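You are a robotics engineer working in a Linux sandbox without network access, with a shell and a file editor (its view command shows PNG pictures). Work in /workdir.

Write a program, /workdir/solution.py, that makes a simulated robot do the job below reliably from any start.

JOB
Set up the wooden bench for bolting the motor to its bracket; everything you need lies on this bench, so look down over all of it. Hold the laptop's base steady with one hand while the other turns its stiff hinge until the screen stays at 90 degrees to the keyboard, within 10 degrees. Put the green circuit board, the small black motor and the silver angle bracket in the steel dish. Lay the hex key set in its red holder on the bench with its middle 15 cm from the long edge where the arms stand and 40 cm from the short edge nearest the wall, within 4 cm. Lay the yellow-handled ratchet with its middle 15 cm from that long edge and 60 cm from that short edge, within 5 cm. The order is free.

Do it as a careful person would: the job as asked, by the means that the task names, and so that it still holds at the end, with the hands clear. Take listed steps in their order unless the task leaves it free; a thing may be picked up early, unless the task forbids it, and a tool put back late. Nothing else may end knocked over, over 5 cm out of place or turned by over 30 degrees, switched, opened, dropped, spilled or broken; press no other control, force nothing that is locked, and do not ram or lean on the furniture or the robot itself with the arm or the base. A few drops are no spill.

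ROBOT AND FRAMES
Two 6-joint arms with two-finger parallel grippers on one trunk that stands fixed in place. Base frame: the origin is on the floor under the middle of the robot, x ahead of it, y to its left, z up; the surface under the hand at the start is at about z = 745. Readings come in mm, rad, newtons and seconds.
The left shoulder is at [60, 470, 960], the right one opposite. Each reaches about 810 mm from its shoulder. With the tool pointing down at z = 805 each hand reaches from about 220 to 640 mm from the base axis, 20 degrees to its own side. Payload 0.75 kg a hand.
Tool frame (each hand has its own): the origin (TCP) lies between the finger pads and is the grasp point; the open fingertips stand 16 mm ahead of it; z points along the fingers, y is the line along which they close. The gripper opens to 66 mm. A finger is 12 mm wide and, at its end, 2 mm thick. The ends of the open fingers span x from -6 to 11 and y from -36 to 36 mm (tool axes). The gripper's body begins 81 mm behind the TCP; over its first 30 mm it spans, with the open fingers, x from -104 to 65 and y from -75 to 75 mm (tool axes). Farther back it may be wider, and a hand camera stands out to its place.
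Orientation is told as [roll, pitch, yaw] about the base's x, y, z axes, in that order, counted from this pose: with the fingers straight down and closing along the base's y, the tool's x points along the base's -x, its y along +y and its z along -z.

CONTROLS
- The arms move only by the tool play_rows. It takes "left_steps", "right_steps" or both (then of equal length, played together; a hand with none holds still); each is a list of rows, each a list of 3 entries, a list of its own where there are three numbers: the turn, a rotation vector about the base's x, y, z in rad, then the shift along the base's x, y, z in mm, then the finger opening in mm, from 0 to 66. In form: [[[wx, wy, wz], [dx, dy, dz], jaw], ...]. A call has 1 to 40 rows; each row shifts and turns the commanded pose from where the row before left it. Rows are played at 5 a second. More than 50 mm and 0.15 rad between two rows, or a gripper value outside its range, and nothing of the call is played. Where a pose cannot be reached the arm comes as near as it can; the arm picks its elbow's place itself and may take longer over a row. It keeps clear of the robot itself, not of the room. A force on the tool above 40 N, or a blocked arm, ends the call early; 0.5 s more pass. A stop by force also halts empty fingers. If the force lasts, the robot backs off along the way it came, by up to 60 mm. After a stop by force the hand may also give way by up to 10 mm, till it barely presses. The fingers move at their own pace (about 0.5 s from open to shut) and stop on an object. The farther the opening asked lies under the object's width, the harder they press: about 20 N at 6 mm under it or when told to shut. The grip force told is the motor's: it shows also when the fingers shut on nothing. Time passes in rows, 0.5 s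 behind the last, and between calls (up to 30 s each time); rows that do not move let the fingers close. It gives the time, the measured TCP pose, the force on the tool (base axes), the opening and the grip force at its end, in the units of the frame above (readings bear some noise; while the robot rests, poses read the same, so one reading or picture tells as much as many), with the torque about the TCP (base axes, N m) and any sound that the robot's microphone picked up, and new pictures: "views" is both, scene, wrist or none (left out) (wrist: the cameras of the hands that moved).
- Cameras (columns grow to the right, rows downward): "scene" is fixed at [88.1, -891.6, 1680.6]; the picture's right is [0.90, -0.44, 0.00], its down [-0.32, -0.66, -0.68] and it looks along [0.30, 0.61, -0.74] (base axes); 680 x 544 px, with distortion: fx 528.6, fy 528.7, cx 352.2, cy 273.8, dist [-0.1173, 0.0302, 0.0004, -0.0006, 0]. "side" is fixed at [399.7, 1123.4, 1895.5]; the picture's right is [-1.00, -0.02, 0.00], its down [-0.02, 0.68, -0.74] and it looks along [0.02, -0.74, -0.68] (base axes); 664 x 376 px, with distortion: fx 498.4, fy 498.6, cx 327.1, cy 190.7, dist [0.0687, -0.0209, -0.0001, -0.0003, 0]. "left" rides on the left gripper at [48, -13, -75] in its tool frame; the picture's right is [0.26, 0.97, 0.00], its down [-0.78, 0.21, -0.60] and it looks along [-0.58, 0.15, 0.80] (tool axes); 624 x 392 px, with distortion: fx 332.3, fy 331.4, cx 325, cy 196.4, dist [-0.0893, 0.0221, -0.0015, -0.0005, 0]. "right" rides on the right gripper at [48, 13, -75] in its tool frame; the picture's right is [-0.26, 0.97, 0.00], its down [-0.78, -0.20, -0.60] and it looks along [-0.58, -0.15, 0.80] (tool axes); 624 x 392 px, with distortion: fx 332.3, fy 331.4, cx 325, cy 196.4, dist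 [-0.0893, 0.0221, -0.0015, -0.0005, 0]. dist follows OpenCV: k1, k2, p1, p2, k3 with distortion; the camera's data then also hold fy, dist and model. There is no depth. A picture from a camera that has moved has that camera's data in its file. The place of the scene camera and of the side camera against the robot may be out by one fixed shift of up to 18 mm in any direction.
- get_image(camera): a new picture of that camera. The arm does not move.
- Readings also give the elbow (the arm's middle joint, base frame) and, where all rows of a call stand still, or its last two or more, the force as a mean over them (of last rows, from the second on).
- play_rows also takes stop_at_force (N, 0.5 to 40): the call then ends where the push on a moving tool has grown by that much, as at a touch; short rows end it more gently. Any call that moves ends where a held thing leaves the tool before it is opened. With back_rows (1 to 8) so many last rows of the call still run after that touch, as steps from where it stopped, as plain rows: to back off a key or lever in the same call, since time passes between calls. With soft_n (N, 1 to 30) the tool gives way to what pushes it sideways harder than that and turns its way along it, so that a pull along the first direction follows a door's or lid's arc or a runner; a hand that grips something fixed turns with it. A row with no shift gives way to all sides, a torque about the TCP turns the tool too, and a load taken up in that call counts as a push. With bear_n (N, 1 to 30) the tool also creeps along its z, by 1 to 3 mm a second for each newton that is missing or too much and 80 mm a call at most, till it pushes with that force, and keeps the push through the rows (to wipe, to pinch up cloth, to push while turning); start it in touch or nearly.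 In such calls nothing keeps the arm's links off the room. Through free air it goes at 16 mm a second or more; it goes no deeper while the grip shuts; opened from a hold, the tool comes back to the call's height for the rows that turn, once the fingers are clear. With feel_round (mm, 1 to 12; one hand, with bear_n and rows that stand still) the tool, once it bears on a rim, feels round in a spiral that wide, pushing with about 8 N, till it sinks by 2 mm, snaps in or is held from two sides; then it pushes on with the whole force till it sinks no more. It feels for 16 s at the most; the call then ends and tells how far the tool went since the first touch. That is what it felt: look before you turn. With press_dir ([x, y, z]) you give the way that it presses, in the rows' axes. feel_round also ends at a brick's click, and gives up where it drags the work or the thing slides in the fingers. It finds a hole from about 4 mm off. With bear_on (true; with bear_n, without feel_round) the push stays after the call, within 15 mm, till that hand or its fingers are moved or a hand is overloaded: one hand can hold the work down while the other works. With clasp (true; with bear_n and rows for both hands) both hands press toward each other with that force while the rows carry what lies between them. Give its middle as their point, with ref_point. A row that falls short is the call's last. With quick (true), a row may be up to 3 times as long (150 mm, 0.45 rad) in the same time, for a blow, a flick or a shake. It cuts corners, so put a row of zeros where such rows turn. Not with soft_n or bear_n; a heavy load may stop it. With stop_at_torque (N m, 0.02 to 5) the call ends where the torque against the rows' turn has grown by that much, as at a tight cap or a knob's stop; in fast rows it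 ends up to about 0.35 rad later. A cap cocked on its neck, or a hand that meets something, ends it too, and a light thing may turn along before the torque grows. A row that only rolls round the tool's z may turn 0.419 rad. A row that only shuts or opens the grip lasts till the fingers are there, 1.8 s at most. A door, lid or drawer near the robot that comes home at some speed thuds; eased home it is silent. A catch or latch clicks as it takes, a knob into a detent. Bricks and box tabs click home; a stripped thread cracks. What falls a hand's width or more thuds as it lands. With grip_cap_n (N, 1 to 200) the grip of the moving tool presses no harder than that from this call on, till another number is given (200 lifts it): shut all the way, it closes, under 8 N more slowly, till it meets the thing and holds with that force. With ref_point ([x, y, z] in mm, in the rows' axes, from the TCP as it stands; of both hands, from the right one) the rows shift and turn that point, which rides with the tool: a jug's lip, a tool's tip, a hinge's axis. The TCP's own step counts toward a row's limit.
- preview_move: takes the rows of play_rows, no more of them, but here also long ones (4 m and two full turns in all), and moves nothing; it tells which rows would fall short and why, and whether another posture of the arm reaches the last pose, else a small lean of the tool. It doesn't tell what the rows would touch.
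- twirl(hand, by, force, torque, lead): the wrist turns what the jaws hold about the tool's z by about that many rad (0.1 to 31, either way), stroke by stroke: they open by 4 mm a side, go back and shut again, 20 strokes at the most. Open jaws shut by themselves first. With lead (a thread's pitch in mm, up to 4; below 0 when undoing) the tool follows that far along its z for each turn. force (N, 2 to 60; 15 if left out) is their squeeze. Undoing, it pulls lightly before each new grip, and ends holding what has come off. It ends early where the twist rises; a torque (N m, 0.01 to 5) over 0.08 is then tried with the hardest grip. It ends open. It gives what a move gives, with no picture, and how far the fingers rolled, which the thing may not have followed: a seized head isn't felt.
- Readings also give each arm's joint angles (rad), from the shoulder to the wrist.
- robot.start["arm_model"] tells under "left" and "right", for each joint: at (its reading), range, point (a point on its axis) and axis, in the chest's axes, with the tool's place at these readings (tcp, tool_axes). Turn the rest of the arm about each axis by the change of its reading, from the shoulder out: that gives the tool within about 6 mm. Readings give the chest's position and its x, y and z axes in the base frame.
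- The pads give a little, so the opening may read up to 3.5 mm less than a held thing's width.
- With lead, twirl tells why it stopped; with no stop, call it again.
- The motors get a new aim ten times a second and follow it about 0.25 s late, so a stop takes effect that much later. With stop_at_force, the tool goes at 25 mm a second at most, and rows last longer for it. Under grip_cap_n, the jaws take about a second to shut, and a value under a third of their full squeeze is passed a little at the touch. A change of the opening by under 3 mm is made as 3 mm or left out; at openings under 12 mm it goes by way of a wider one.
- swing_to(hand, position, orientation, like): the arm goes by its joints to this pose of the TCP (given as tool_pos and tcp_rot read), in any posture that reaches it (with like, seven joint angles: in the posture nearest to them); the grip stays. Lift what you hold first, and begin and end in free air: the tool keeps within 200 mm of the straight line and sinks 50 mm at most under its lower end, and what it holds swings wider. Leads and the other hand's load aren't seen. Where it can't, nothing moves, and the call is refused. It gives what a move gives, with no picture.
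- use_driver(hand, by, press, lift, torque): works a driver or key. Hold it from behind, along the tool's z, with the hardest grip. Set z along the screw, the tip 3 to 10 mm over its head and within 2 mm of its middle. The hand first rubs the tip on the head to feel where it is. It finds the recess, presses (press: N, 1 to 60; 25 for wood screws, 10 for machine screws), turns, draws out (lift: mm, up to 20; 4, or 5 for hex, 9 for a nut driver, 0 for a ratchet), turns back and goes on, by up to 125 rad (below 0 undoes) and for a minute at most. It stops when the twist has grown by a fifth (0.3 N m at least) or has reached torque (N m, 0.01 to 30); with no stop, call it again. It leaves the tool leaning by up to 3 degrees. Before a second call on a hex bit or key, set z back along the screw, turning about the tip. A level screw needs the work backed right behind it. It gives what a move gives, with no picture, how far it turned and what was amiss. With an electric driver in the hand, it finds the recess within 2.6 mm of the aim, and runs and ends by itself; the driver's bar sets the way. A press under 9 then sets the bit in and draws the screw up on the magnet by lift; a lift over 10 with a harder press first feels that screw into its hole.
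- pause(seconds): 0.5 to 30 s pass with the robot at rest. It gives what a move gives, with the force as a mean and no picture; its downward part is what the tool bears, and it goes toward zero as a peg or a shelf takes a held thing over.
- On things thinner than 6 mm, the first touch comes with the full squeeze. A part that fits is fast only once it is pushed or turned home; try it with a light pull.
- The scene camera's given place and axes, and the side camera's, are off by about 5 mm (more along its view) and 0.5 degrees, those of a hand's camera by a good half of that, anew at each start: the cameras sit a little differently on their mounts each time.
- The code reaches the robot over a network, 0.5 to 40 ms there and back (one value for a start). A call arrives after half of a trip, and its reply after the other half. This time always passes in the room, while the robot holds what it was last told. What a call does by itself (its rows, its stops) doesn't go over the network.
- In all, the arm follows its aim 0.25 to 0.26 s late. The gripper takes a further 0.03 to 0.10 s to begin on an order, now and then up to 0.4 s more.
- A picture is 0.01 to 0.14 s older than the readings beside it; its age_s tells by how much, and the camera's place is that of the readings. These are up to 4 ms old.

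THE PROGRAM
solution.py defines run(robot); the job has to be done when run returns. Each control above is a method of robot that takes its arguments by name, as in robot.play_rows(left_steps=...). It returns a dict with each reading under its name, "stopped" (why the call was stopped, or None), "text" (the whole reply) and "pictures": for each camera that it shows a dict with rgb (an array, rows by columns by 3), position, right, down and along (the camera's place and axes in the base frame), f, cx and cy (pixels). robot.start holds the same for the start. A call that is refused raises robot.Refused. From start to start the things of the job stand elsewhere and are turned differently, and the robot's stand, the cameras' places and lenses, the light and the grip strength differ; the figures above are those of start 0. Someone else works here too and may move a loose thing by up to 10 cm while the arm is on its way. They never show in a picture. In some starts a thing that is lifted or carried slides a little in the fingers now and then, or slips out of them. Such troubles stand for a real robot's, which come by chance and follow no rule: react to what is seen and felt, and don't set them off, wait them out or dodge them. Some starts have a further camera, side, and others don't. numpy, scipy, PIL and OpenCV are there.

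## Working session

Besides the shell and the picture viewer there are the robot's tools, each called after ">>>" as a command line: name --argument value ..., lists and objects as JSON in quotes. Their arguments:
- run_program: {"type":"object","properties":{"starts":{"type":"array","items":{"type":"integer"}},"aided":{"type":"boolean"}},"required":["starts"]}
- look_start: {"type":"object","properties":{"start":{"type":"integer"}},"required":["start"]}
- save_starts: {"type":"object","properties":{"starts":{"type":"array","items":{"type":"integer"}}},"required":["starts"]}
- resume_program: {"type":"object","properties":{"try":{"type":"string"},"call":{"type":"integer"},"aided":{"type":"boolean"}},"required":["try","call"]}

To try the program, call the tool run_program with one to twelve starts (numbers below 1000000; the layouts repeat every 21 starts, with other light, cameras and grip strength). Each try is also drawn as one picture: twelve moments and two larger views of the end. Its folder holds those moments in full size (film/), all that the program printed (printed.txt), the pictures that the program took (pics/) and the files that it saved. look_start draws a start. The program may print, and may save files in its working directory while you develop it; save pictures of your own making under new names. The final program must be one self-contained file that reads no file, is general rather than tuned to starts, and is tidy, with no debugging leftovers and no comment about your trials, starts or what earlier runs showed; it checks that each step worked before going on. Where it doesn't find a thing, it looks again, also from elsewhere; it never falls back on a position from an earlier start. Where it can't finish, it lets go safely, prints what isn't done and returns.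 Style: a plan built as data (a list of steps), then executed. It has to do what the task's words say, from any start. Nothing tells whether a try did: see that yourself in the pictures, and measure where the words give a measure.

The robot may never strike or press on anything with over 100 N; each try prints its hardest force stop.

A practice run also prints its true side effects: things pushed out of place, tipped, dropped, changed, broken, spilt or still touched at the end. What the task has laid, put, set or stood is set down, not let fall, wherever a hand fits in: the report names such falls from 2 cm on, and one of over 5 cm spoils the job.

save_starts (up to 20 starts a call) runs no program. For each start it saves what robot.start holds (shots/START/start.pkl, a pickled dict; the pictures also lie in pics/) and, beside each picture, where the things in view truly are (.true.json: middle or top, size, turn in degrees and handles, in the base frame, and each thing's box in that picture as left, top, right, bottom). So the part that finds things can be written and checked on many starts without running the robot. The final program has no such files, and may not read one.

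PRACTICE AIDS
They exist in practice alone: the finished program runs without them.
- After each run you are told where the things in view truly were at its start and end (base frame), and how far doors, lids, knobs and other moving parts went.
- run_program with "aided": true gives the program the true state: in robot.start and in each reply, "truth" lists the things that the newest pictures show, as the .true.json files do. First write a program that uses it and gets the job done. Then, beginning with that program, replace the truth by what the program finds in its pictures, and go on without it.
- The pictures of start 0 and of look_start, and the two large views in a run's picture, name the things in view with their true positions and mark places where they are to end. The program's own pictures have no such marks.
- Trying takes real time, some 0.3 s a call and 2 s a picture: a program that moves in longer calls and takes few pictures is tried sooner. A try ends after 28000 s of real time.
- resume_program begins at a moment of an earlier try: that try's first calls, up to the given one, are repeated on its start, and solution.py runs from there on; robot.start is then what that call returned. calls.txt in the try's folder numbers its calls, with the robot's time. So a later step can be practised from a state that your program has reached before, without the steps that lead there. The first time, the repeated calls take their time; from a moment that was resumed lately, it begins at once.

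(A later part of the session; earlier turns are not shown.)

```bash
cd /workdir; cat src/a_base.py src/b_shapes.py
```

```text
"""Sets up the bench: laptop screen upright, parts in the dish, tools at their places.

Lengths are in mm and angles in rad, in the robot's base frame. Things are found by
fitting simple shapes to the pictures; every move is checked against those shapes.
"""
from collections import namedtuple
from contextlib import suppress
from functools import cached_property, partial
from itertools import permutations, product
from operator import itemgetter

import cv2
import numpy as np
from scipy.linalg import block_diag
from scipy.sparse.csgraph import dijkstra
from scipy.spatial import ConvexHull
from scipy.spatial.transform import Rotation

BENCH_Z = 745.0
UP = np.array([0.0, 0.0, 1.0])
TOOL_DOWN = np.diag([-1.0, 1.0, -1.0])
rad = np.radians


class Trouble(Exception):
    """A step did not work; it may be tried again."""


class Stopped(Trouble):
    """A move was ended early."""


class Slipped(Trouble):
    """A held thing has left the fingers."""


# ------------------------------------------------------------------ geometry

def turn(vector):
    """Rotation matrices of rotation vectors, in any array shape."""
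    vector = np.asarray(vector, float)
    return Rotation.from_rotvec(vector.reshape(-1, 3)).as_matrix().reshape(vector.shape + (3,))


def about(axis, angle):
    """Rotation matrices about the x (0), y (1) or z (2) axis."""
    angle = np.asarray(angle, float)
    i, j = (axis + 1) % 3, (axis + 2) % 3
    out = np.zeros(angle.shape + (3, 3))
    out[..., axis, axis] = 1
    out[..., i, i] = out[..., j, j] = np.cos(angle)
    out[..., j, i] = np.sin(angle)
    out[..., i, j] = -out[..., j, i]
    return out


def inverse(rot):
    return np.swapaxes(rot, -1, -2)


def rotate(rot, vector):
    return (rot @ np.asarray(vector, float)[..., None])[..., 0]


def turn_between(rot_from, rot_to):
    return Rotation.from_matrix(rot_to @ inverse(rot_from)).as_rotvec()


def length(vector):
    return np.linalg.norm(vector, axis=-1)


def heading(vector):
    return np.arctan2(vector[..., 1], vector[..., 0])


def wrap(angle, period=2 * np.pi):
    return (angle + period / 2) % period - period / 2


def grid(*axes):
    """All combinations of the values, one combination to a row."""
    return np.array(list(product(*axes)), float).reshape(-1, len(axes))


def best_first(merit, count):
    order = np.argsort(-merit)[:count]
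    return order[np.isfinite(merit[order])]


def leaning(lean, toward, spin):
    """Tool axes that point down, lean toward a heading and are spun about the fingers."""
    return about(2, toward) @ about(1, -np.asarray(lean)) @ about(2, spin) @ TOOL_DOWN


# An obstacle: a box whose faces are moved out, and whose edges are rounded, by `pad`.
Solid = namedtuple("Solid", "middle axes half pad")


def solid(low, high, origin=np.zeros(3), axes=np.eye(3), pad=0.0):
    low, high = np.array(low, float), np.array(high, float)
    return Solid(origin + axes @ (low + high) / 2, axes, (high - low) / 2, pad)


def distance(points, solids, far=120.0):
    """Distance of each point from the nearest solid, below zero inside one and at most `far`."""
    flat = np.ascontiguousarray(points.reshape(-1, 3).T, np.float32)
    nearest = np.full(flat.shape[1], far, np.float32)
    for middle, axes, half, pad in solids:
        near = np.arange(flat.shape[1])
        for k, extent in sorted(enumerate(np.abs(axes) @ half + pad + far), reverse=True):
            near = near[np.abs(flat[k, near] - middle[k]) < extent]
        out = np.abs(axes.T @ (flat[:, near] - middle[:, None])) - half[:, None]
        gap = np.minimum(out.max(0), 0) + np.sqrt((out.clip(0) ** 2).sum(0)) - pad
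        nearest[near] = np.minimum(nearest[near], gap)
    return nearest.reshape(points.shape[:-1])


# ------------------------------------------------------------------ the shapes of things

WOOD, DARK, METAL, MIRROR, GLOSSY, GREEN, RED, YELLOW, BLUE, WHITE, MIXED, BARE, FLOOR = range(13)
LAPTOP_HALF, DECK = np.array([178.5, 125.0]), 19.0
HINGE = np.array([0.0, -119.0, 23.0])
LID_LENGTH, LID_HALF_THICK = 240.0, 3.5
BENCH_HALF = np.array([325.0, 525.0])
HEAT_SINK_TOP, BRACKET_BALANCE = 17.6, np.array([0.0, 6.7, 0.0])
DISH_FLOOR, DISH_RIM = (51.0, 4.0), (70.5, 42.5)        # radius and height
X, Y, LIFT, YAW, LID = range(5)                         # the entries of a thing's pose


class Part:
    """A convex piece of a thing and the colour that it shows."""

    def __init__(self, colour, corners, on_lid=False):
        self.colour, self.corners, self.on_lid = colour, corners, on_lid
        hull = ConvexHull(corners)
        self.planes = np.unique(hull.equations.round(4), axis=0)
        pairs = [(np.delete(hull.simplices[face], k), (face, other))
                 for face, others in enumerate(hull.neighbors) for k, other in enumerate(others)
                 if face < other and hull.equations[face, :3] @ hull.equations[other, :3] < 0.9999]
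        self.edges = corners[np.array([ends for ends, _ in pairs])]
        self.edge_planes = hull.equations[np.array([faces for _, faces in pairs])]

    def edge_points(self, spacing, chosen=slice(None)):
        """Points spread along the edges, and each one's direction."""
        start, end = np.moveaxis(self.edges[chosen], 1, 0)
        counts = (length(end - start) / spacing).astype(int) + 1
        edge = np.repeat(np.arange(len(counts)), counts)
        share = (np.arange(len(edge)) - (np.cumsum(counts) - counts)[edge] + 0.5) / counts[edge]
        along = (end - start)[edge]
        return start[edge] + share[:, None] * along, along / length(along)[:, None]

    def edges_seen(self, eye):
        """Which edges are outlines or sharp creases for an eye at this place."""
        facing = self.edge_planes[..., :3] @ eye + self.edge_planes[..., 3] > 0
        sharp = (self.edge_planes[:, 0, :3] * self.edge_planes[:, 1, :3]).sum(1) < 0.6
        return facing.any(1) & (sharp | ~facing.all(1))

    def met(self, points, eye, grown):
        """At what share of the way from the eye to each point the part is met, if at all."""
        normals = np.float32(self.planes[:, :3])
        outside = np.float32(normals @ eye + self.planes[:, 3] - grown)[:, None]
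        closing = normals @ np.float32(eye - points).T + np.float32(1e-6)
        share = outside / closing
        enters = np.where(closing > 0, share, 0).max(0)
        return np.where(enters < np.where(closing < 0, share, 9).min(0), enters, np.inf)


def block(colour, xs, ys, zs, on_lid=False):
    return Part(colour, grid(xs, ys, zs), on_lid)


def rod(colour, middle, *sections, axis=2, sides=12):
    """A round piece along an axis, from its sections (radius, place along the axis)."""
    rings = [about(2, np.arange(sides) * 2 * np.pi / sides) @ [radius, 0, place]
             for radius, place in sections]
    return Part(colour, np.roll(np.vstack(rings), axis + 1, 1) + middle)


# Where a thing is taken: the point between the pads, the heading of the closing line, the width
# there, and the height of the fingertips over the thing's foot.
Grip = namedtuple("Grip", "point closing width tips")
# A shape looks the same again after a turn by `period` degrees.
Shape = namedtuple("Shape", "name parts grips period", defaults=([], 360))

BENCH = Shape("bench", [block(WOOD, (-325, 325), (-525, 525), (-30, 0))])
PLATFORM = Shape("platform", [block(DARK, (-241.3, 176.5), (-603.3, 603.3), (28, 91))])
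LAPTOP = Shape("laptop", [
    block(DARK, (-178.5, 178.5), (-125, 125), (0, DECK)),
    block(WHITE, (125, 176), (53, 116), (DECK, DECK + 0.5)),
    block(DARK, (-178.5, 178.5), (-4, LID_LENGTH), (-LID_HALF_THICK, LID_HALF_THICK), True),
    block(BLUE, (-168, 168), (25, 228), (-LID_HALF_THICK - 0.5, -LID_HALF_THICK), True)])
DISH = Shape("dish", [rod(METAL, 0, (50, 0), DISH_RIM, sides=36)], period=10)
BOARD = Shape("circuit board", [
    block(GREEN, (-35, 35), (-25, 25), (0, 1.6)),
    block(DARK, (-18, 12), (-15, 15), (1.6, HEAT_SINK_TOP)),
    block(GREEN, (21, 31), (-22, 22), (1.6, 12)),
    rod(MIXED, (-27, 12, 0), (4, 1.6), (4, 13), sides=8)], [Grip((-2, 0, 12), 90, 30, 7)])
MOTOR = Shape("motor", [
    block(DARK, (-17.5, 17.5), (-17.5, 17.5), (0, 36.6)),
    block(GLOSSY, (-17.5, 17.5), (-17.5, 17.5), (36.6, 37)),
    rod(MIXED, 0, (2.5, 37), (2.5, 58), sides=6)],
    [Grip((0, 0, 24), 0, 35, 12), Grip((0, 0, 24), 90, 35, 12)], 90)
BRACKET = Shape("angle bracket", [
    block(METAL, (-25, 25), (-20, 17.5), (0, 3)),
    block(MIRROR, (-25, 25), (17.5, 20), (0, 30))], [Grip((0, 18.7, 23), 90, 2.5, 14)])
HEX_KEYS = Shape("hex key set", [
    block(RED, (-52, 52), (12, 18), (0, 27)),
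    block(RED, (-52, 52), (-18, -12), (0, 27)),
    block(MIXED, (-44, 44), (-12, 12), (4, 24))], [Grip((0, 0, 16), 90, 36, 6)], 180)
RATCHET = Shape("ratchet", [
    rod(YELLOW, (0, 0, 13), (8, -99), (12.5, -92), (13, -80), axis=0),
    rod(GLOSSY, (0, 0, 13), (13, -80), (13.5, -50), (11, -19), axis=0),
    rod(YELLOW, (0, 0, 13), (11, -19), (11.5, -4), (9, 5), axis=0),
    rod(MIXED, (0, 0, 13), (7, 5), (7, 67), axis=0),
    rod(MIXED, (82, 0, 0), (16.5, 2), (16.5, 20))], [Grip((-8, 0, 13), 90, 26, 4)])


def frame(pose):
    """Origin and axes of a thing that stands at this pose, or at each of these poses."""
    return pose[..., :3] + BENCH_Z * UP, about(2, pose[..., YAW])


def on_dish(pose):
    return pose[..., LIFT] > 1


def lid_frame(laptop, angle):
    """Origin and axes of the lid: x along the hinge, y up the lid, z out of its back."""
    origin, axes = frame(laptop)
    return origin + axes @ HINGE, axes @ about(0, angle)


class Thing:
    """A shape at a pose."""

    def __init__(self, shape, pose=(0, 0, 0, 0, 0)):
        self.shape, self.pose = shape, np.array(pose, float)

    def frame_of(self, part, pose=None):
        pose = self.pose if pose is None else pose
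        return lid_frame(pose, pose[LID]) if part.on_lid else frame(pose)

    def points(self, spacing):
        """Points along all edges, in the thing's own axes."""
        return np.vstack([part.edge_points(spacing)[0] for part in self.shape.parts])

    def met(self, points, eye, grown=0.0):
        """Shares of the way from the eye to the points (columns) at which each part is met."""
        frames = [self.frame_of(part) for part in self.shape.parts]
        return np.array([part.met((points - origin) @ axes, (eye - origin) @ axes, grown)
                         for part, (origin, axes) in zip(self.shape.parts, frames)])

    def solids(self):
        if self.shape is DISH:
            return self.dish_solids()
        return [solid(part.corners.min(0), part.corners.max(0), *self.frame_of(part))
                for part in self.shape.parts]

    def dish_solids(self):
        origin, _ = frame(self.pose)
        wall = np.subtract(DISH_RIM, DISH_FLOOR)
        return [solid((0, -15, -2), (length(wall), 15, 0), origin + about(2, angle) @ np.insert(DISH_FLOOR, 1, 0),
                      about(2, angle) @ about(1, -heading(wall))) for angle in np.arange(16) * np.pi / 8]
```

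```bash
cd /workdir; cat src/c_view.py
```

```text
# ------------------------------------------------------------------ fitting shapes to pictures

PLAIN_WOOD = np.array([5.05, 0.19, -0.4])       # the bench's lightness and hues in white light
MODEL_ERROR = 1.2                               # mm by which the shapes differ from the things
BALL = np.array([way / length(way) for way in grid(*[(-1, 0, 1)] * 3) if way.any()])
# The outline of an open finger's end as the hand's camera sees it: corners, and the way inward.
FINGER_OUTLINE = np.array([(13.5, 60.5, -22, -1, 0, 0), (8.7, 33, 16, -1, 1, 0),
                           (-1.8, 33, 16, 0, 1, 0), (-14.7, 36.2, -22, 0, 1, 0)])
MOUNT_SHIFTS = grid(np.linspace(-7, 7, 25), np.linspace(-7, 7, 25), np.linspace(-11, 11, 21))
GLARE = 5.4                                     # from this lightness on, its hues are washed out


def blur(image, sigma):
    return cv2.GaussianBlur(np.float32(image), (0, 0), sigma)


def above_mean(image, weights, sigma):
    """How far each pixel lies above the weighted mean of its surroundings."""
    sums, total = (cv2.blur(cv2.blur(np.float32(one), (5 * sigma // 2,) * 2), (5 * sigma // 2,) * 2)
                   for one in (image * weights, weights))
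    return image - sums / (total + 1e-3)


class Error:
    """How far a camera or an arm lies from where it is told to be."""

    def __init__(self, size):
        self.pose = np.zeros(size)


class View:
    """A picture and its camera, which is fixed in the room or rides on a hand."""

    def __init__(self, picture, mount, hand=None):
        self.picture, self.mount, self.fault = picture, mount, hand and hand.fault
        eye = np.array(picture["position"], float)
        origin, axes = hand.read_pose if hand else (eye, np.eye(3))
        self.eye = (eye - origin) @ axes
        self.axes = axes.T @ np.array([picture["right"], picture["down"], picture["along"]], float).T
        self.carrier = partial(hand.true_pose, hand.joints) if hand else lambda: (origin, axes)
        self.blind = np.zeros(picture["rgb"].shape[:2], np.uint8)     # where the robot shows

    def camera(self):
        origin, axes = self.carrier()
        return origin + axes @ (self.eye + self.mount.pose[3:]), axes @ turn(self.mount.pose[:3]) @ self.axes

    def project(self, points):
        """Pixels of points; those behind or far beside the camera land outside the picture."""
        eye, axes = self.camera()
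        local = (points - eye) @ axes
        flat = local[..., :2] / np.maximum(local[..., 2:], 0.3 * length(local)[..., None])
        x, y = flat[..., 0], flat[..., 1]
        square = np.minimum(x * x + y * y, 1.6)
        k1, k2, p1, p2, k3 = self.picture["dist"]
        gain = 1 + square * (k1 + square * (k2 + square * k3))
        return np.stack([
            self.picture["cx"] + self.picture["f"] * (x * gain + 2 * p1 * x * y + p2 * (square + 2 * x * x)),
            self.picture["cy"] + self.picture["fy"] * (y * gain + 2 * p2 * x * y + p1 * (square + 2 * y * y))], -1)

    @staticmethod
    def sample(image, pixels, outside=0):
        pixels = np.float32(pixels).reshape(len(pixels), -1, 2)
        return cv2.remap(image, pixels, None, cv2.INTER_LINEAR, borderValue=(outside,) * 4)

    def shows(self, pixels):
        return self.sample(self.blind, pixels, 1).reshape(pixels.shape[:-1]) == 0

    def cover(self, middles, radii, joined=False):
        """Marks the pixels that these balls take up, or the hull of them all, as blind."""
        eye, axes = self.camera()
        ahead = (middles - eye) @ axes[:, 2] > radii + 12
        skins = self.project(middles[ahead, None] + (radii[ahead, None, None] + 2) * BALL)
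        for skin in [skins.reshape(-1, 2)] if joined and ahead.any() else skins:
            cv2.fillConvexPoly(self.blind, cv2.convexHull(np.int32(skin)), 1)

    @cached_property
    def tones(self):
        return blur(np.sqrt(np.float32(self.picture["rgb"])), 0.8)

    @cached_property
    def evidence(self):
        """For each colour, how much each pixel speaks for it (1) or against it (-1)."""
        def ramp(value, low, high):
            return ((value - low) / (high - low)).clip(0, 1)

        rgb = blur(self.picture["rgb"], 0.7)
        r, g, b = np.log(rgb + 10).transpose(2, 0, 1)
        hues = np.dstack([(r + g + b) / 3, r - g, b - (r + g) / 2])
        pixels = self.project(grid(np.arange(230, 760, 12), np.arange(-480, 480, 12), [BENCH_Z]))
        top = self.sample(hues, pixels)[self.shows(pixels), 0]
        top = top[(top[:, 2] < -0.17) | (top[:, 0] > GLARE)]
        wood = PLAIN_WOOD
        if len(top) > 10:
            top = top[top[:, 0] >= np.percentile(top[:, 0], 90) - 0.8]
            wood = np.median(top[top[:, 2] <= np.percentile(top[:, 2], 75)], 0)
            if wood[0] > GLARE:
                wood = np.r_[wood[0] + 0.1, PLAIN_WOOD[1:]]
        light, redder, bluer = np.float32(hues - wood).transpose(2, 0, 1)
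        lit = ramp(light, -0.9, -0.5) * (1 - self.blind)
        glare = ramp(rgb[..., 0], 243, 252) * ramp(-above_mean(rgb[..., 2], lit, 60), -60, -35)
        pale = (bluer - redder) / 0.59          # 0 on wood, 1 on anything grey
        green = ramp(-redder - 0.3 * bluer.clip(0), 0.16, 0.4)
        red = ramp(redder, 0.15, 0.35)
        yellow = ramp(-bluer - 1.6 * redder, 0.1, 0.22) * (1 - green)
        grey = np.maximum(ramp(pale, 0.35, 0.7) * (1 - glare), ramp(-light, 0.9, 1.4))
        foreign = np.max([grey, green, red, yellow * (1 - glare)], 0)
        grey = grey * (1 - green) * (1 - red)
        grain = cv2.erode(blur(np.abs(blur(r - b, 1.2) - blur(r - b, 5)), 4), np.ones((13, 13)))
        woody = lit * ((ramp(grain, 0.005, 0.014) - 0.5) * ramp(-rgb[..., 2], -250, -235)
                       + (above_mean(r - b, lit, 18) / 0.06).clip(-1.5, 1.5))
        dark, metal = 2 * grey * ramp(-light, 0.1, 0.6) - 1, 2 * grey - 1 + glare
        dimmed = ramp(-above_mean(light, 1 - grey, 10), 0.02, 0.25)
        return np.array([
            woody, dark, metal, np.maximum(0.7 * metal, 1.1 * dimmed - 0.5), np.maximum(dark, 0.7 * metal),
            green + foreign - 1, red + foreign - 1, np.maximum(yellow + foreign - 1, -0.3),
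            ramp(bluer, 0.5, 0.7) + foreign - 1, 2 * ramp(light, -0.3, 0.1) * np.maximum(grey, glare) - 1,
            1.3 * foreign - 0.3, -0.6 * foreign, -woody], np.float32)


class Outline:
    """The edges of one thing that one view should show, and where the picture has them."""

    def __init__(self, view, thing, things):
        self.view, self.thing = view, thing
        eye, _ = view.camera()
        pieces = []
        for part in thing.shape.parts:
            origin, axes = thing.frame_of(part)
            spacing = max(5 * length(eye - origin) / view.picture["f"], np.ptp(part.corners) / 45)
            points, along = part.edge_points(spacing, part.edges_seen((eye - origin) @ axes))
            pieces.append(np.c_[points, along, np.full(len(points), part.on_lid)])
        self.marks = np.vstack(pieces)
        self.marks = self.marks[view.shows(view.project(self.world()))] if len(self.marks) else self.marks
        points = self.world()
        free = np.all([other.met(points, eye, -0.3).min(0) > 1 for other in things], 0)
        self.marks = self.marks[free]
        self.pixels = view.project(points[free])
        self.blur = MODEL_ERROR * view.picture["f"] / length(points[free] - eye)
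        self.weights = 1 / (1 + self.blur ** 2) / max(1, free.sum() / 12)     # neighbouring marks err alike
        along = view.project(self.world(0.5)) - self.pixels
        self.across = along[:, ::-1] * [1, -1] / (length(along)[:, None] + 1e-9)

    def world(self, ahead=0.0):
        local, pose = self.marks[:, :3] + ahead * self.marks[:, 3:6], self.thing.pose
        (origin, axes), (hinge, lid) = frame(pose), lid_frame(pose, pose[LID])
        return np.where(self.marks[:, 6:] > 0, hinge + local @ lid.T, origin + local @ axes.T)

    def slopes(self, items):
        """How the marks' pixels move with each entry (first axis) of these items' poses."""
        slopes = []
        for item in items:
            pose = item.pose
            for item.pose in pose + 1e-4 * np.eye(len(pose)):
                bears = item in (self.thing, self.view.mount, self.view.fault)
                slopes.append(self.view.project(self.world()) if bears else self.pixels)
            item.pose = pose
        return 1e4 * (np.array(slopes) - self.pixels)

    def match(self, reach):
        """How far across each mark the strongest near edge lies, and how clear that edge is."""
        steps = np.arange(-reach - 1, reach + 1.1, 0.5)
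        pixels = self.pixels[:, None] + steps[:, None] * self.across[:, None]
        tones, shown = self.view.sample(self.view.tones, pixels), self.view.shows(pixels)
        rise = length(tones[:, 4:] - tones[:, :-4]) * (shown[:, 4:] & shown[:, :-4])
        peak = rise[:, 1:-1] * (rise[:, 1:-1] >= np.maximum(rise[:, 2:], rise[:, :-2]))
        best = (np.sqrt(peak) * np.exp(-0.7 * (steps[3:-3] / reach) ** 2)).argmax(1)
        rows = np.arange(len(best))
        before, top, after = (rise[rows, best + k] for k in range(3))
        between = (0.25 * (before - after) / np.minimum(before - 2 * top + after, -1e-3)).clip(-0.25, 0.25)
        return steps[best + 3] + between, ((peak[rows, best] - 0.5) / 1.5).clip(0, 1)

    def hits(self):
        """For each mark, how surely the picture has an edge just there."""
        misses, trust = self.match(3)
        return trust * (np.abs(misses) < 1.5)


def outlines(views, things, among):
    every = [Outline(view, thing, among) for view in views for thing in things]
    return [outline for outline in every if len(outline.marks)]


def sharpness(views, things, among):
    """The share of these things' edges that the pictures bear out."""
    return np.hstack([np.zeros(5)] + [outline.hits() for outline in outlines(views, things, among)]).mean()


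class Belief:
    """The settled poses of things, cameras and arms, and the covariance of their errors."""

    def __init__(self, spreads):
        self.means, self.covariance = {}, np.zeros((0, 0))
        for item, spread in spreads.items():
            self.admit(item, np.diag(spread ** 2))

    def entries(self, item):
        return np.array([one is item for one in self.means for _ in one.pose], bool)

    def admit(self, item, covariance):
        self.drop(item)
        self.means[item] = item.pose.copy()
        self.covariance = block_diag(self.covariance, covariance)

    def drop(self, item):
        keep = ~self.entries(item)
        self.covariance = self.covariance[keep][:, keep]
        self.means.pop(item, None)

    def loosen(self, item, spreads):
        entries = self.entries(item)
        self.covariance[entries, entries] += spreads ** 2

    @property
    def root(self):
        return np.linalg.cholesky(self.covariance + 1e-10 * np.eye(len(self.covariance)))

    @property
    def offsets(self):
        """How far the poses are just now from the settled ones."""
        return np.hstack([item.pose - mean for item, mean in self.means.items()])

    def move_to(self, offsets):
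        for item, mean in self.means.items():
            item.pose = mean + offsets[self.entries(item)]

    def revert(self):
        self.move_to(0 * self.offsets)

    def align(self, views, things, among):
        """Tries the three ways in which the poses are least sure, and goes where most edges meet."""
        seen = outlines(views, things, among)
        if sum(len(outline.marks) for outline in seen) < 10:
            return
        slopes = [np.tensordot(self.root.T, outline.slopes(self.means), 1) for outline in seen]
        across = np.hstack([(slope * outline.across).sum(2) for slope, outline in zip(slopes, seen)])
        ways, sizes, _ = np.linalg.svd(across / np.sqrt(across.shape[1]), full_matrices=False)
        shares = grid(*[np.linspace(-2.6, 2.6, 2 * min(int(size / 1.6) + 1, 13) + 1) for size in sizes[:3]])
        shares = shares[length(shares) < 3]
        strength = np.full(len(shares), 1e-3)
        for slope, outline in zip(slopes, seen):
            view, soft = outline.view, blur(outline.view.tones, 1.5)
            pixels = np.float32(outline.pixels + np.tensordot(shares, np.tensordot(ways[:, :3].T, slope, 1), 1))
            one, other = (pixels + np.float32(side * outline.across) for side in (2.5, -2.5))
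            rise = length(view.sample(soft, one) - view.sample(soft, other))
            strength += (rise.clip(max=4) * (view.shows(one) & view.shows(other))).sum(1)
        best = shares[(strength * (1 - 0.015 * length(shares) ** 2)).argmax()]
        self.move_to(self.offsets + self.root @ ways[:, :3] @ best)

    def fit(self, views, things, among, reaches, least=0.0):
        """Fits the poses to the edges; keeps them, and says so, if this share of the edges is met."""
        root = self.root
        information = unit = np.eye(len(root))
        for reach in reaches:
            seen = outlines(views, things, among)
            if not seen:
                break
            misses, trust = np.hstack([outline.match(np.hypot(reach, outline.blur.mean())) for outline in seen])
            stray = np.hypot(reach / 4, np.hstack([outline.blur for outline in seen]) / 2)
            slopes = np.hstack([(outline.slopes(self.means) * outline.across).sum(2) for outline in seen]).T @ root
            weights = trust = trust * np.hstack([outline.weights for outline in seen])
            gone = np.linalg.solve(root, self.offsets)
            for _ in range(5):
                information = slopes.T * weights @ slopes + unit
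                step = np.linalg.solve(information, slopes.T * weights @ misses - gone)
                weights = trust / (1 + ((misses - slopes @ step) / stray) ** 2)
            self.move_to(root @ (gone + step))
        if least and sharpness(views, things, among) < least:
            self.revert()
            return False
        self.means = {item: item.pose.copy() for item in self.means}
        self.covariance = root @ np.linalg.solve(information, root.T)
        return True


def finger_contrast(view):
    """For each of the MOUNT_SHIFTS, how clearly the open fingers stand out where they should."""
    origin, axes = view.carrier()
    marks = np.vstack([np.linspace(a, b, 10) for a, b in zip(FINGER_OUTLINE, FINGER_OUTLINE[1:])])
    marks = np.vstack([marks, marks * [1, -1, 1, 1, -1, 1]])
    moved = marks[:, :3] - (MOUNT_SHIFTS - view.mount.pose[3:])[:, None]
    inside, outside = (view.sample(view.tones.mean(2), view.project(origin + (moved + depth * marks[:, 3:]) @ axes.T))
                       for depth in (0.5, -0.5))
    return (outside - inside).clip(0, 3).mean(1)


def plan_points(low, counts, step):
    x, y = np.meshgrid(*(low[k] + step * np.arange(counts[k]) for k in (0, 1)), indexing="ij")
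    return np.dstack([x, y, np.full(x.shape, BENCH_Z)])


def scores(view, trials, known, step, shifts):
    """How well trial things (first axis), moved by up to `shifts` steps, suit the colours."""
    eye, _ = view.camera()
    shape, middle = trials[0].shape, trials[0].pose[:2]
    corners = np.vstack([origin + part.corners @ axes.T for trial in trials for part in shape.parts
                         for origin, axes in [trial.frame_of(part)]])
    flat = (eye + (corners - eye) * (eye[2] - BENCH_Z) / (eye[2] - corners[:, 2:]).clip(60))[:, :2]
    flat = flat.clip(middle - 650, middle + 650)
    low = flat.min(0) - 5 * step
    counts = (np.ptp(flat, axis=0) / step).astype(int) + 11
    points = plan_points(low, counts, step).reshape(-1, 3)
    window = plan_points(low - shifts * step, counts + 2 * shifts, step)
    pixels = view.project(window)
    shown = view.shows(pixels)
    for other in known:
        covered = np.isfinite(other.met(window[shown], eye, 2.5).min(0))
        shown[shown] = (covered | (shape is LAPTOP)) if other.shape is BENCH else ~covered
    around = FLOOR if shape is BENCH else BARE
    colours = np.array([part.colour for part in shape.parts])
    maps = {colour: view.sample(view.evidence[colour], pixels) * shown for colour in {*colours, around}}
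    fits, areas = [], []
    for trial in trials:
        met = trial.met(points, eye)
        body = np.isfinite(met.min(0)).reshape(counts)
        painted = np.where(body, colours[met.argmin(0)].reshape(counts), -1)
        painted[(cv2.dilate(np.uint8(body), np.ones((7, 7))) > 0) & ~body] = around
        areas.append(body.sum() + 1)
        fits.append(sum(cv2.matchTemplate(image, np.float32(painted == colour), cv2.TM_CCORR)
                        for colour, image in maps.items()))
    return np.array(fits) / np.mean(areas)


def search(views, shape, poses, known, step, reach, count=1):
    """The things (with their fit) that suit the colours best, within reach of these poses."""
    trials = [Thing(shape, pose) for pose in poses]
    shifts = (np.broadcast_to(reach, 2) / step).astype(int)
    fits, found = sum(scores(view, trials, known, step, shifts) for view in views), []
    for _ in range(count):
        k, i, j = np.unravel_index(fits.argmax(), fits.shape)
        found.append((fits[k, i, j], Thing(shape, poses[k] + np.r_[step * ([i, j] - shifts), 0, 0, 0])))
        apart = int(40 / step)
        fits[:, max(i - apart, 0):i + apart, max(j - apart, 0):j + apart] = -9
    return found


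def varied(pose, yaws, lids=(0,)):
    return pose + grid([0], [0], [0], rad(yaws), rad(lids))


def leeway(shape, mm):
    """Spreads for the pose of a thing that stands on the bench, known to about so many mm."""
    return mm * np.array([1, 1, 0, 0.01 * (shape is not DISH), 0.015 * (shape is LAPTOP)])


# The size of a cell, and the turns and lid angles that a first search tries.
SEARCHES = {BENCH.name: (12, range(-60, 61, 4), [0]),
            LAPTOP.name: (11, range(0, 360, 10), [60, 95, 130]),
            DISH.name: (5, [0], [0]),
            RATCHET.name: (4, range(0, 360, 10), [0])}


def locate(views, shape, middle, reach, known):
    """The best matches (fit, thing), in their order, for a shape within reach of (x, y, lift)."""
    step, yaws, lids = SEARCHES.get(shape.name, (3.5, range(0, shape.period, 15), [0]))
    rough = search(views, shape, varied(np.r_[middle, 0, 0], yaws, lids), known, step, reach, 4)
    turns = np.linspace(-0.8, 0.8, 7) * np.ptp(yaws[:2]) if len(yaws) > 1 else [0]
    tilts = np.arange(-15, 16, 7.5) if shape is LAPTOP else [0]
    return sorted((search(views, shape, varied(thing.pose, turns, tilts), known, 0.55 * step, 5 * step)[0]
                   for fit, thing in rough if fit >= min(rough[0][0], 0.5 * rough[0][0])),
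                  key=itemgetter(0), reverse=True)


def credit(views, fit, thing, known):
    """A match's merit by colours and edges together; it cannot lie where something else does."""
    origin, axes = frame(thing.pose)
    others = [one for other in known if other.shape is not BENCH for one in other.solids()]
    clash = distance(origin + thing.points(15) @ axes.T, others).min() < 1
    return fit + 0.7 * sum(sharpness([view], [thing], known + [thing]) for view in views) - 0.3 * clash * len(views)


def recognise(view, expected, reach, known):
    """The best match (merit, thing) in a close picture; its edges tell which way round it lies."""
    shape, (eye, _) = expected.shape, view.camera()
    matches = locate([view], shape, expected.pose[:3], reach, known)[:1]
    flips = range(0, shape.period, 90 if shape is BRACKET else 180)[1:]
    for pose in [*varied(matches[0][1].pose, flips), expected.pose]:
        matches += search([view], shape, varied(pose, [0] if shape is DISH else range(-18, 19, 6)), known, 2, 20)
    merits = []
    for fit, thing in matches:
        Belief({thing: leeway(shape, 8) + 5 * np.eye(5)[LIFT]}).fit([view], [thing], known + [thing], (9, 6, 4, 3))
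        merits.append((fit + 0.7 * sharpness([view], [thing], known + [thing]), thing))
        ray = frame(thing.pose)[0] - eye
        thing.pose[:3] += ray * (expected.pose[LIFT] - thing.pose[LIFT]) / ray[2]
        thing.pose[LIFT] = expected.pose[LIFT]
    return max(merits, key=lambda match: match[0] + 0.25 * (length(match[1].pose[:2] - expected.pose[:2]) < 30))
```

```bash
cd /workdir; cat src/d_arm.py src/e_lid.py
```

```text
# ------------------------------------------------------------------ the arms

UPPER_ARM, FOREARM, WRIST_TO_TCP, FINGERTIP = 305.9, 300.0, 199.8, 16.0
UPPER_ARM_BEND = 0.1974
STRETCH = 596.0                 # farthest that the wrist is sent from the shoulder
JOINT_LOW = np.array([-2.0, -1.7, 0.1, -2.6, 0.22, -2.95])    # the wrist stays bent one way
JOINT_HIGH = np.array([2.0, 1.19, 3.0, 2.6, 2.14, 2.95])
JOINT_SWEEP = np.array([500.0, 500.0, 400.0, 150.0, 200.0, 90.0])     # mm of travel per rad
JOINT_PLAY = np.array([3, 16, 10, 3, 6, 3]) / 1000     # a moving joint trails its aim by this
PARKED = np.array([1.62, -0.55, 2.05, 0.0, 1.64, 0.0])     # over the platform, out of the cameras' way
USUAL_POSTURES = np.array([[0, 0, 1.5, 0, 1.7, 0], [0.9, 0.5, 1.1, 0, 1.5, 0]])
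FAULT_SPREAD = np.array([0.04, 0.04, 0.04, 0.09, 0.05, 0.05, 7, 7, 4])
FAULT_DRIFT = np.repeat([0.0025, 1.0], [6, 3])             # from one picture to the next
OPEN, SHUT = 66.0, 0.0
NO_LOAD = np.zeros((0, 4))

# One finger as balls (x, outward, z, radius), from its sections (z, x from, x to, thickness).
FINGER = np.array([(x, thick / 2, z, thick / 2)
                   for z, x0, x1, thick in ((14, -3, 9, 4), (7, -6, 10, 6), (0, -10, 12, 8),
                                            (-10, -14, 14, 12), (-20, -18, 17, 16),
                                            (-33, -24, 22, 21), (-47, -30, 26, 25),
                                            (-62, -24, 24, 25))
                   for x in np.linspace(x0 + thick / 2, x1 - thick / 2, 3)]
                  + [(x, 28, -66, 15) for x in (-8, 0, 8)])
FINGER_BALLS = 2 * len(FINGER)
# Rail, housing, wrist and camera mounts as balls (x, y, z, radius), with a safety margin.
PALM = np.array([(0, y, -84, 26) for y in np.linspace(-58, 58, 6)]
                + [(0, 0, -110, 36), (0, 0, -140, 38), (0, 0, -170, 40), (0, 0, -200, 44),
                   (-80, -14, -108, 33), (-80, 14, -108, 33), (-45, 0, -118, 22),
                   (54, -12, -83, 22), (54, 12, -83, 22), (30, 0, -86, 16)], float)


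class Arm:
    """Kinematics of one arm. Joint angles are as read; poses are true ones, if not said otherwise."""

    def __init__(self, side):
        self.side = side
        self.sign = 1 if side == "right" else -1
        self.shoulder = np.array([60.0, -470.0 * self.sign, 960.0])
        self.fault = Error(9)           # of the six joint readings, and of the shoulder's place
        self.load = NO_LOAD             # balls of the held thing, in tool axes

    def fault_covariance(self):
        """The joints may be well out, but only so that the TCP keeps near its reading."""
        information = np.diag(1 / FAULT_SPREAD ** 2)
        for joints in USUAL_POSTURES:
            slopes = 1e4 * (self.forward(joints + 1e-4 * np.eye(6))[0] - self.forward(joints)[0])
            information[:6, :6] += slopes @ slopes.T / 7.0 ** 2
        return np.linalg.inv(information)

    def forward(self, joints):
        """Pose of the tool and place of the elbow, as they would be read at these joint angles."""
        waist, lift, bend, roll, pitch, spin = np.moveaxis(joints, -1, 0)
        base = about(2, self.sign * waist)
        elbow = self.shoulder + UPPER_ARM * (base @ about(1, lift + UPPER_ARM_BEND))[..., 2]
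        forearm = base @ about(1, lift + bend)
        rot = forearm @ about(2, self.sign * roll) @ about(1, pitch) @ about(2, self.sign * spin)
        return elbow + FOREARM * forearm[..., 2] + WRIST_TO_TCP * rot[..., 2], rot, elbow

    def true_pose(self, joints):
        pos, rot, _ = self.forward(joints + self.fault.pose[:6])
        return pos + self.fault.pose[6:], rot

    def solve(self, pos, rot):
        """Joint angles for poses, and the room left to the limits in mm (below 0: too far)."""
        wrist = pos - WRIST_TO_TCP * rot[..., 2] - self.shoulder - self.fault.pose[6:]
        out, high, far = length(wrist[..., :2]), wrist[..., 2], length(wrist)
        cosine = (UPPER_ARM ** 2 + far ** 2 - FOREARM ** 2) / (2 * UPPER_ARM * far)
        upper = np.arctan2(out, high) - np.arccos(cosine.clip(-1, 1))
        fore = np.arctan2(out - UPPER_ARM * np.sin(upper), high - UPPER_ARM * np.cos(upper))
        rest = inverse(about(2, heading(wrist)) @ about(1, fore)) @ rot
        joints = np.stack([self.sign * heading(wrist), upper - UPPER_ARM_BEND,
                           fore - upper + UPPER_ARM_BEND, self.sign * heading(rest[..., 2]),
                           np.arccos(rest[..., 2, 2].clip(-1, 1)),
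                           self.sign * np.arctan2(rest[..., 2, 1], -rest[..., 2, 0])], -1) - self.fault.pose[:6]
        slack = np.minimum(joints - JOINT_LOW, JOINT_HIGH - joints).min(-1)
        return joints, np.minimum(150 * slack, STRETCH - far)

    def tool_balls(self, jaw):
        fingers = [(FINGER + [0, jaw / 2, 0, 0]) * [1, side, 1, 1] for side in (1, -1)]
        return np.vstack(fingers + [self.load, PALM])

    def balls(self, joints, jaw):
        """Middles and radii of balls that cover fingers, load, hand and arm, in that order."""
        pos, rot = self.true_pose(joints)
        elbow = self.forward(joints)[2]
        tool = self.tool_balls(jaw)
        wrist = pos - WRIST_TO_TCP * rot[..., 2]
        links = ([wrist + (elbow - wrist) * t for t in np.linspace(0.12, 1, 8)]
                 + [elbow + (self.shoulder - elbow) * t for t in (0.2, 0.4, 0.6)])
        middles = np.concatenate([pos[..., None, :] + tool[:, :3] @ inverse(rot),
                                  np.stack(links, -2)], -2)
        return middles, np.r_[tool[:, 3], 42, 42, 40, 36, 36, 40, 48, 52, 60, 52, 46]

    def gaps(self, joints, jaw, solids):
        middles, radii = self.balls(joints, jaw)
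        return distance(middles, solids) - radii

    def clearance(self, joints, jaw, solids):
        return self.gaps(joints, jaw, solids).min(-1)

    def as_solids(self, joints, jaw):
        middles, radii = self.balls(joints, jaw)
        keep = np.r_[np.arange(1, FINGER_BALLS, 3), np.arange(FINGER_BALLS, len(radii))]
        return [Solid(middles[i], np.eye(3), np.zeros(3), radii[i] + 12) for i in keep]

    def route(self, start, goal, jaw, solids, margin=22.0):
        """Corner points of a short path through joint space that keeps clear of the solids."""
        def between(a, b):
            return np.linspace(a, b, 2 + int(np.abs(b - a) @ JOINT_SWEEP / 18))

        def room(joints):
            """Clearance beyond the margin, which shrinks toward ends that lie in tight places."""
            away = np.abs(joints[:, None] - ends) @ JOINT_SWEEP
            wanted = np.minimum(margin, (at_ends - 1.5 + 0.08 * away).min(1))
            return self.clearance(joints, jaw, solids) - wanted

        ends = np.array([start, goal])
        at_ends = self.clearance(ends, jaw, solids)
        if room(between(start, goal)).min() > 0:
            return list(ends)
        rng = np.random.default_rng(0)
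        for count, spread in ((60, 1.0), (160, 1.8)):
            nodes = start + (goal - start) * rng.uniform(-0.3, 1.3, (count, 1)).clip(0, 1)
            change = spread * rng.normal([0, -0.22, 0, 0, 0, 0], [.2, .22, .3, .1, .1, .1], (count, 6))
            change[:, 4] -= change[:, 1] + change[:, 2]
            nodes = (nodes + change).clip(JOINT_LOW, JOINT_HIGH)
            nodes = np.vstack([ends, nodes[room(nodes) > 0]])
            cost = 60 + length((nodes[:, None] - nodes) * JOINT_SWEEP)
            clear = set()
            for _ in range(4 * count):
                total, before = dijkstra(cost, indices=0, return_predecessors=True)
                if np.isinf(total[1]):
                    break
                path = [1]
                while path[0] != 0:
                    path.insert(0, before[path[0]])
                for a, b in zip(path, path[1:]):
                    if (a, b) not in clear and room(between(nodes[a], nodes[b])).min() <= 0:
                        cost[a, b] = cost[b, a] = 0
                        break
                    clear.add((a, b))
                else:
                    return list(nodes[path])
        raise Trouble(f"no clear way for the {self.side} hand")


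class Hand(Arm):
    """An arm of the robot itself: moves it and keeps its newest readings."""

    def __init__(self, robot, side, readings):
        super().__init__(side)
        self.robot = robot
        self.readings = readings        # shared by both hands
        self.mount = Error(6)           # of its camera
        self.mount_merit = -0.01 * length(MOUNT_SHIFTS / [2.5, 2.5, 3.5]) ** 2
        self.jaw = OPEN
        self.held = 0.0                 # the opening at which the load was gripped
        self.lag = np.zeros(6)          # how far each joint's aim lies from its reading

    def reading(self, name):
        return np.array(self.readings[f"{self.side}_{name}"], float)

    @property
    def joints(self):
        return np.delete(self.reading("joint angles"), 2)

    @property
    def read_pose(self):
        rot = Rotation.from_euler("xyz", self.reading("tcp_rot")).as_matrix() @ TOOL_DOWN
        return self.reading("tool_pos"), rot

    @property
    def pose(self):
        return self.true_pose(self.joints)

    @property
    def width(self):
        return float(self.reading("grip_width"))

    def play(self, rows, **options):
        """Plays rows of (turn, shift); returns why they were stopped, or None."""
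        rows = [[np.asarray(w, float).tolist(), np.asarray(d, float).tolist(), float(self.jaw)]
                for w, d in rows]
        for first in range(0, len(rows), 40):
            try:
                reply = self.robot.play_rows(**{f"{self.side}_steps": rows[first:first + 40]},
                                             **options)
            except self.robot.Refused as refusal:
                raise Trouble(f"the {self.side} hand's move was refused: {refusal}")
            self.readings.update(reply)
            if reply["stopped"]:
                return reply["stopped"]
        return None

    def rest(self, rows=1, **options):
        return self.play([(np.zeros(3), np.zeros(3))] * rows, **options)

    def grip(self, jaw):
        self.jaw = jaw
        self.rest(3)

    def trace(self, corners, pace, pressing=False, **options):
        """Moves through these joint angles, `pace` mm a row, aiming ahead of each joint's play."""
        path = [self.joints]
        for corner in corners:
            count = 2 + int(np.abs(corner - path[-1]) @ JOINT_SWEEP / 6)
            path.extend(np.linspace(path[-1], corner, count)[1:])
        lags = [self.lag]
        for step in np.diff(path, axis=0):
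            most = np.maximum(JOINT_PLAY, lags[-1] * np.sign(step))
            ahead = np.minimum(lags[-1] * np.sign(step) + 10 * np.abs(step), most)
            lags.append(np.where(step == 0, lags[-1], ahead * np.sign(step)))
        aims = np.add(path, lags)
        pos, rot, _ = self.forward(aims)
        rows = np.r_[0, np.cumsum(np.maximum(length(np.diff(pos, axis=0)) / pace,
                                             length(turn_between(rot[:-1], rot[1:])) / 0.13) + 1e-6)]
        marks = np.linspace(0, rows[-1], int(rows[-1]) + 2)
        marks = np.r_[0, marks[1] / 3, marks[1:-1], marks[-1] - marks[1] / 3, marks[-1], marks[-1]]
        pos, rot, _ = self.forward(np.transpose([np.interp(marks, rows, aim) for aim in aims.T]))
        stopped = self.play(zip(turn_between(rot[:-1], rot[1:]), np.diff(pos, axis=0)), **options)
        self.lag = aims[-1] - self.joints if pressing else lags[-1].clip(-JOINT_PLAY, JOINT_PLAY)
        self.lag *= not stopped
        if len(self.load) and self.width < 0.4 * self.held:
            self.load = NO_LOAD
            raise Slipped(f"what the {self.side} hand held has slipped out")
        if stopped:
            raise Stopped(f"the {self.side} hand was stopped: {stopped}")

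    def line(self, pos, rot=None, pace=14.0, **options):
        """Moves straight to a true pose."""
        here, axes = self.pose
        twist = np.zeros(3) if rot is None else turn_between(axes, rot)
        share = np.linspace(0, 1, 2 + int(length(pos - here) / 15 + length(twist) / 0.1))[1:, None]
        joints, slack = self.solve(here + share * (pos - here), turn(share * twist) @ axes)
        if slack[-1] < -15:
            raise Trouble(f"the {self.side} hand does not reach {np.round(pos)}")
        self.trace(joints, pace, **options)

    def settle(self, pos, rot, within=2.0, moves=4):
        """Takes up what the soft joints leave of a move."""
        for _ in range(moves):
            if length(self.pose[0] - pos) < within:
                return
            self.line(pos, rot)

    def approach(self, pos, rot, offsets, pace=10.0):
        """Closes in by stages, each of which takes up the last one's miss without turning back."""
        for offset in offsets:
            self.line(pos + offset, rot, pace)

    def lower(self, pos, rot):
        """Lowers the load to this pose, and a little on unless something bears it."""
        try:
            for depth in (3, 9):
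                self.line(pos - depth * UP, rot, 7, pressing=True)
                if self.pose[0][2] > pos[2] - depth + 3:
                    return
        except Stopped:
            if self.pose[0][2] > pos[2] + 12:
                raise

    def travel(self, joints, solids):
        """Goes to these joint angles by a clear way; with a load, or after a stop, more slowly."""
        def attempt(pace):
            self.trace(self.route(self.joints, joints, max(self.jaw, self.width), solids)[1:], pace)

        try:
            attempt(26.0 if len(self.load) else 42.0)
        except Stopped:
            attempt(14.0)

    def go(self, pos, rot, solids):
        joints, slack = self.solve(pos, rot)
        if slack < -6:
            raise Trouble(f"the {self.side} hand does not reach {np.round(pos)}")
        self.travel(joints, solids)


# ------------------------------------------------------------------ planning the laptop

UPRIGHT = np.pi / 2
BENCH_TOP = solid((-500, -1500, 0), (1500, 1500, BENCH_Z))
# Bare places on the base, clear of the keys, the touchpad and the power button, and how clear.
BARE_DECK = np.array([(u, v, min(178 - abs(u), v - 23, 125 - v)) for u, v in grid((-164, -145, -105, 112, 145, 164), (36, 55, 85, 110))]
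                     + [(164, -95, 5), (150, -95, 5)])


def lid_solid(laptop, angle):
    return solid((-LAPTOP_HALF[0], -4, -LID_HALF_THICK), (LAPTOP_HALF[0], LID_LENGTH, LID_HALF_THICK),
                 *lid_frame(laptop, angle))


def base_solid(laptop):
    return solid((*-LAPTOP_HALF, 0), (*LAPTOP_HALF, DECK), *frame(laptop))


def lid_contact(arm, laptop, angles, spot, rot, face):
    """TCP places at which the shut fingers just touch the lid's back (face 1) or front (-1)."""
    hinge, axes = lid_frame(laptop, angles)
    pos = hinge + rotate(axes, spot) - FINGERTIP * rot[..., 2]
    fingers = arm.tool_balls(SHUT)[:FINGER_BALLS]
    local = ((pos - hinge)[..., None, :] + fingers[:, :3] @ inverse(rot)) @ axes
    beside = np.hypot((np.abs(local[..., 0]) - LAPTOP_HALF[0]).clip(0),
                      (local[..., 1] - LID_LENGTH).clip(0))
    depth = np.sqrt((fingers[:, 3] ** 2 - beside ** 2).clip(0)) + LID_HALF_THICK - face * local[..., 2]
    back_off = np.where(beside < fingers[:, 3], depth, 0).max(-1)
    return pos + face * back_off[..., None] * axes[..., 2], back_off


def hold_options(arm, laptop, sweep, solids):
    """Ways (merit, pos, rot, joints) to press on the palm rest, clear of the turning lid."""
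    spot, lean, toward, spin = grid(range(len(BARE_DECK)), rad([0, 20, 35, 44, 50, 55, 59, 62]),
                                    rad([0, 12, -12, 25, -25, 40, -40, 60, -60]), rad([0, 40, -40, 90, -90])).T
    origin, axes = frame(laptop)
    place, inset = BARE_DECK[spot.astype(int), :2], BARE_DECK[spot.astype(int), 2]
    tip = origin + np.c_[place, np.full(len(place), DECK + 2)] @ axes.T
    rot = leaning(lean, heading(tip - arm.shoulder) + toward, spin)
    pos = tip - FINGERTIP * rot[..., 2]
    joints, slack = arm.solve(pos[:, None] + np.outer([-8, 0, 50], UP), rot[:, None])
    merit = 0.5 * slack.min(1).clip(max=25) + 0.8 * inset.clip(max=30) - 12 * lean - 2 * np.abs(spin)
    ok = slack.min(1) > 2
    gap = arm.clearance(joints[ok, 1:], SHUT, solids + [lid_solid(laptop, a) for a in sweep]).min(1)
    palm = arm.gaps(joints[ok, 1], SHUT, [base_solid(laptop), BENCH_TOP])[:, FINGER_BALLS:].min(1)
    gap = np.minimum(gap, palm + 12)
    merit[~ok] = -np.inf
    merit[ok] += np.where(gap > 0, gap.clip(max=35), -np.inf)
    return [(merit[i], pos[i], rot[i], joints[i, 1]) for i in best_first(merit, 60)]


def push_options(arm, laptop, sweep, face, solids):
    """Ways (merit, spot, rot, joints) to push the lid through the sweep near its top edge."""
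    along, lean, toward, spin = grid(np.linspace(-155, 155, 7), rad([0, 20, 35, 50, 65, 80]),
                                     rad(np.arange(-90, 91, 22.5)), rad([0, 90, -90, 165])).T
    spot = np.c_[along, np.full(len(along), LID_LENGTH - 30), np.zeros(len(along))]
    hinge, axes = lid_frame(laptop, np.mean(sweep))
    rot = leaning(lean, heading(hinge + spot @ axes.T - arm.shoulder) + toward, spin)
    angles = np.r_[sweep[0] + face * 0.16, sweep]
    pos, back_off = lid_contact(arm, laptop, angles, spot[:, None], rot[:, None], face)
    joints, slack = arm.solve(pos, rot[:, None])
    merit = 0.5 * slack.min(1).clip(max=25) - 0.7 * back_off[:, 1:].max(1) - 2 * np.abs(spin)
    merit -= 0.25 * (np.abs(along) - 110).clip(0)
    ok = (slack.min(1) > 2) & (back_off[:, 1:].max(1) < 28)
    gap = arm.clearance(joints[ok], SHUT, solids + [base_solid(laptop), BENCH_TOP]).min(1)
    for k, angle in enumerate(np.r_[sweep[0], sweep]):
        gaps = arm.gaps(joints[ok, k], SHUT, [lid_solid(laptop, angle)])
        gap = np.minimum(gap, gaps[:, FINGER_BALLS if k else 0:].min(1) + 8)
    merit[~ok] = -np.inf
    merit[ok] += np.where(gap > 8, gap.clip(max=35), -np.inf)
    return [(merit[i], spot[i], rot[i], joints[i]) for i in best_first(merit, 120)]


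def plan_lid(arms, laptop, solids):
    """Chooses which hand holds the base and where, and where the other pushes the lid."""
    face = 1 if laptop[LID] > UPRIGHT else -1
    sweep = np.linspace(laptop[LID], UPRIGHT - face * rad(3), 5)
    best, best_merit = None, -np.inf
    for holder, pusher in (arms, arms[::-1]):
        pushes = push_options(pusher, laptop, sweep, face, solids)
        if not pushes:
            continue
        push_merit = np.array([push[0] for push in pushes])
        middles, radii = pusher.balls(np.array([push[3] for push in pushes]), SHUT)
        for merit, pos, rot, joints in hold_options(holder, laptop, sweep, solids):
            if merit + push_merit[0] + 30 <= best_merit:
                break
            gap = (distance(middles, holder.as_solids(joints, SHUT)) - radii).min((1, 2))
            total = merit + push_merit + np.where(gap > 5, gap.clip(max=30), -np.inf)
            if total.max() > best_merit:
                _, spot, push_rot, _ = pushes[total.argmax()]
                best, best_merit = (holder, pos, rot, pusher, spot, push_rot, face), total.max()
    if best is None:
        raise Trouble("no way to reach the laptop with both hands")
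    return best
```

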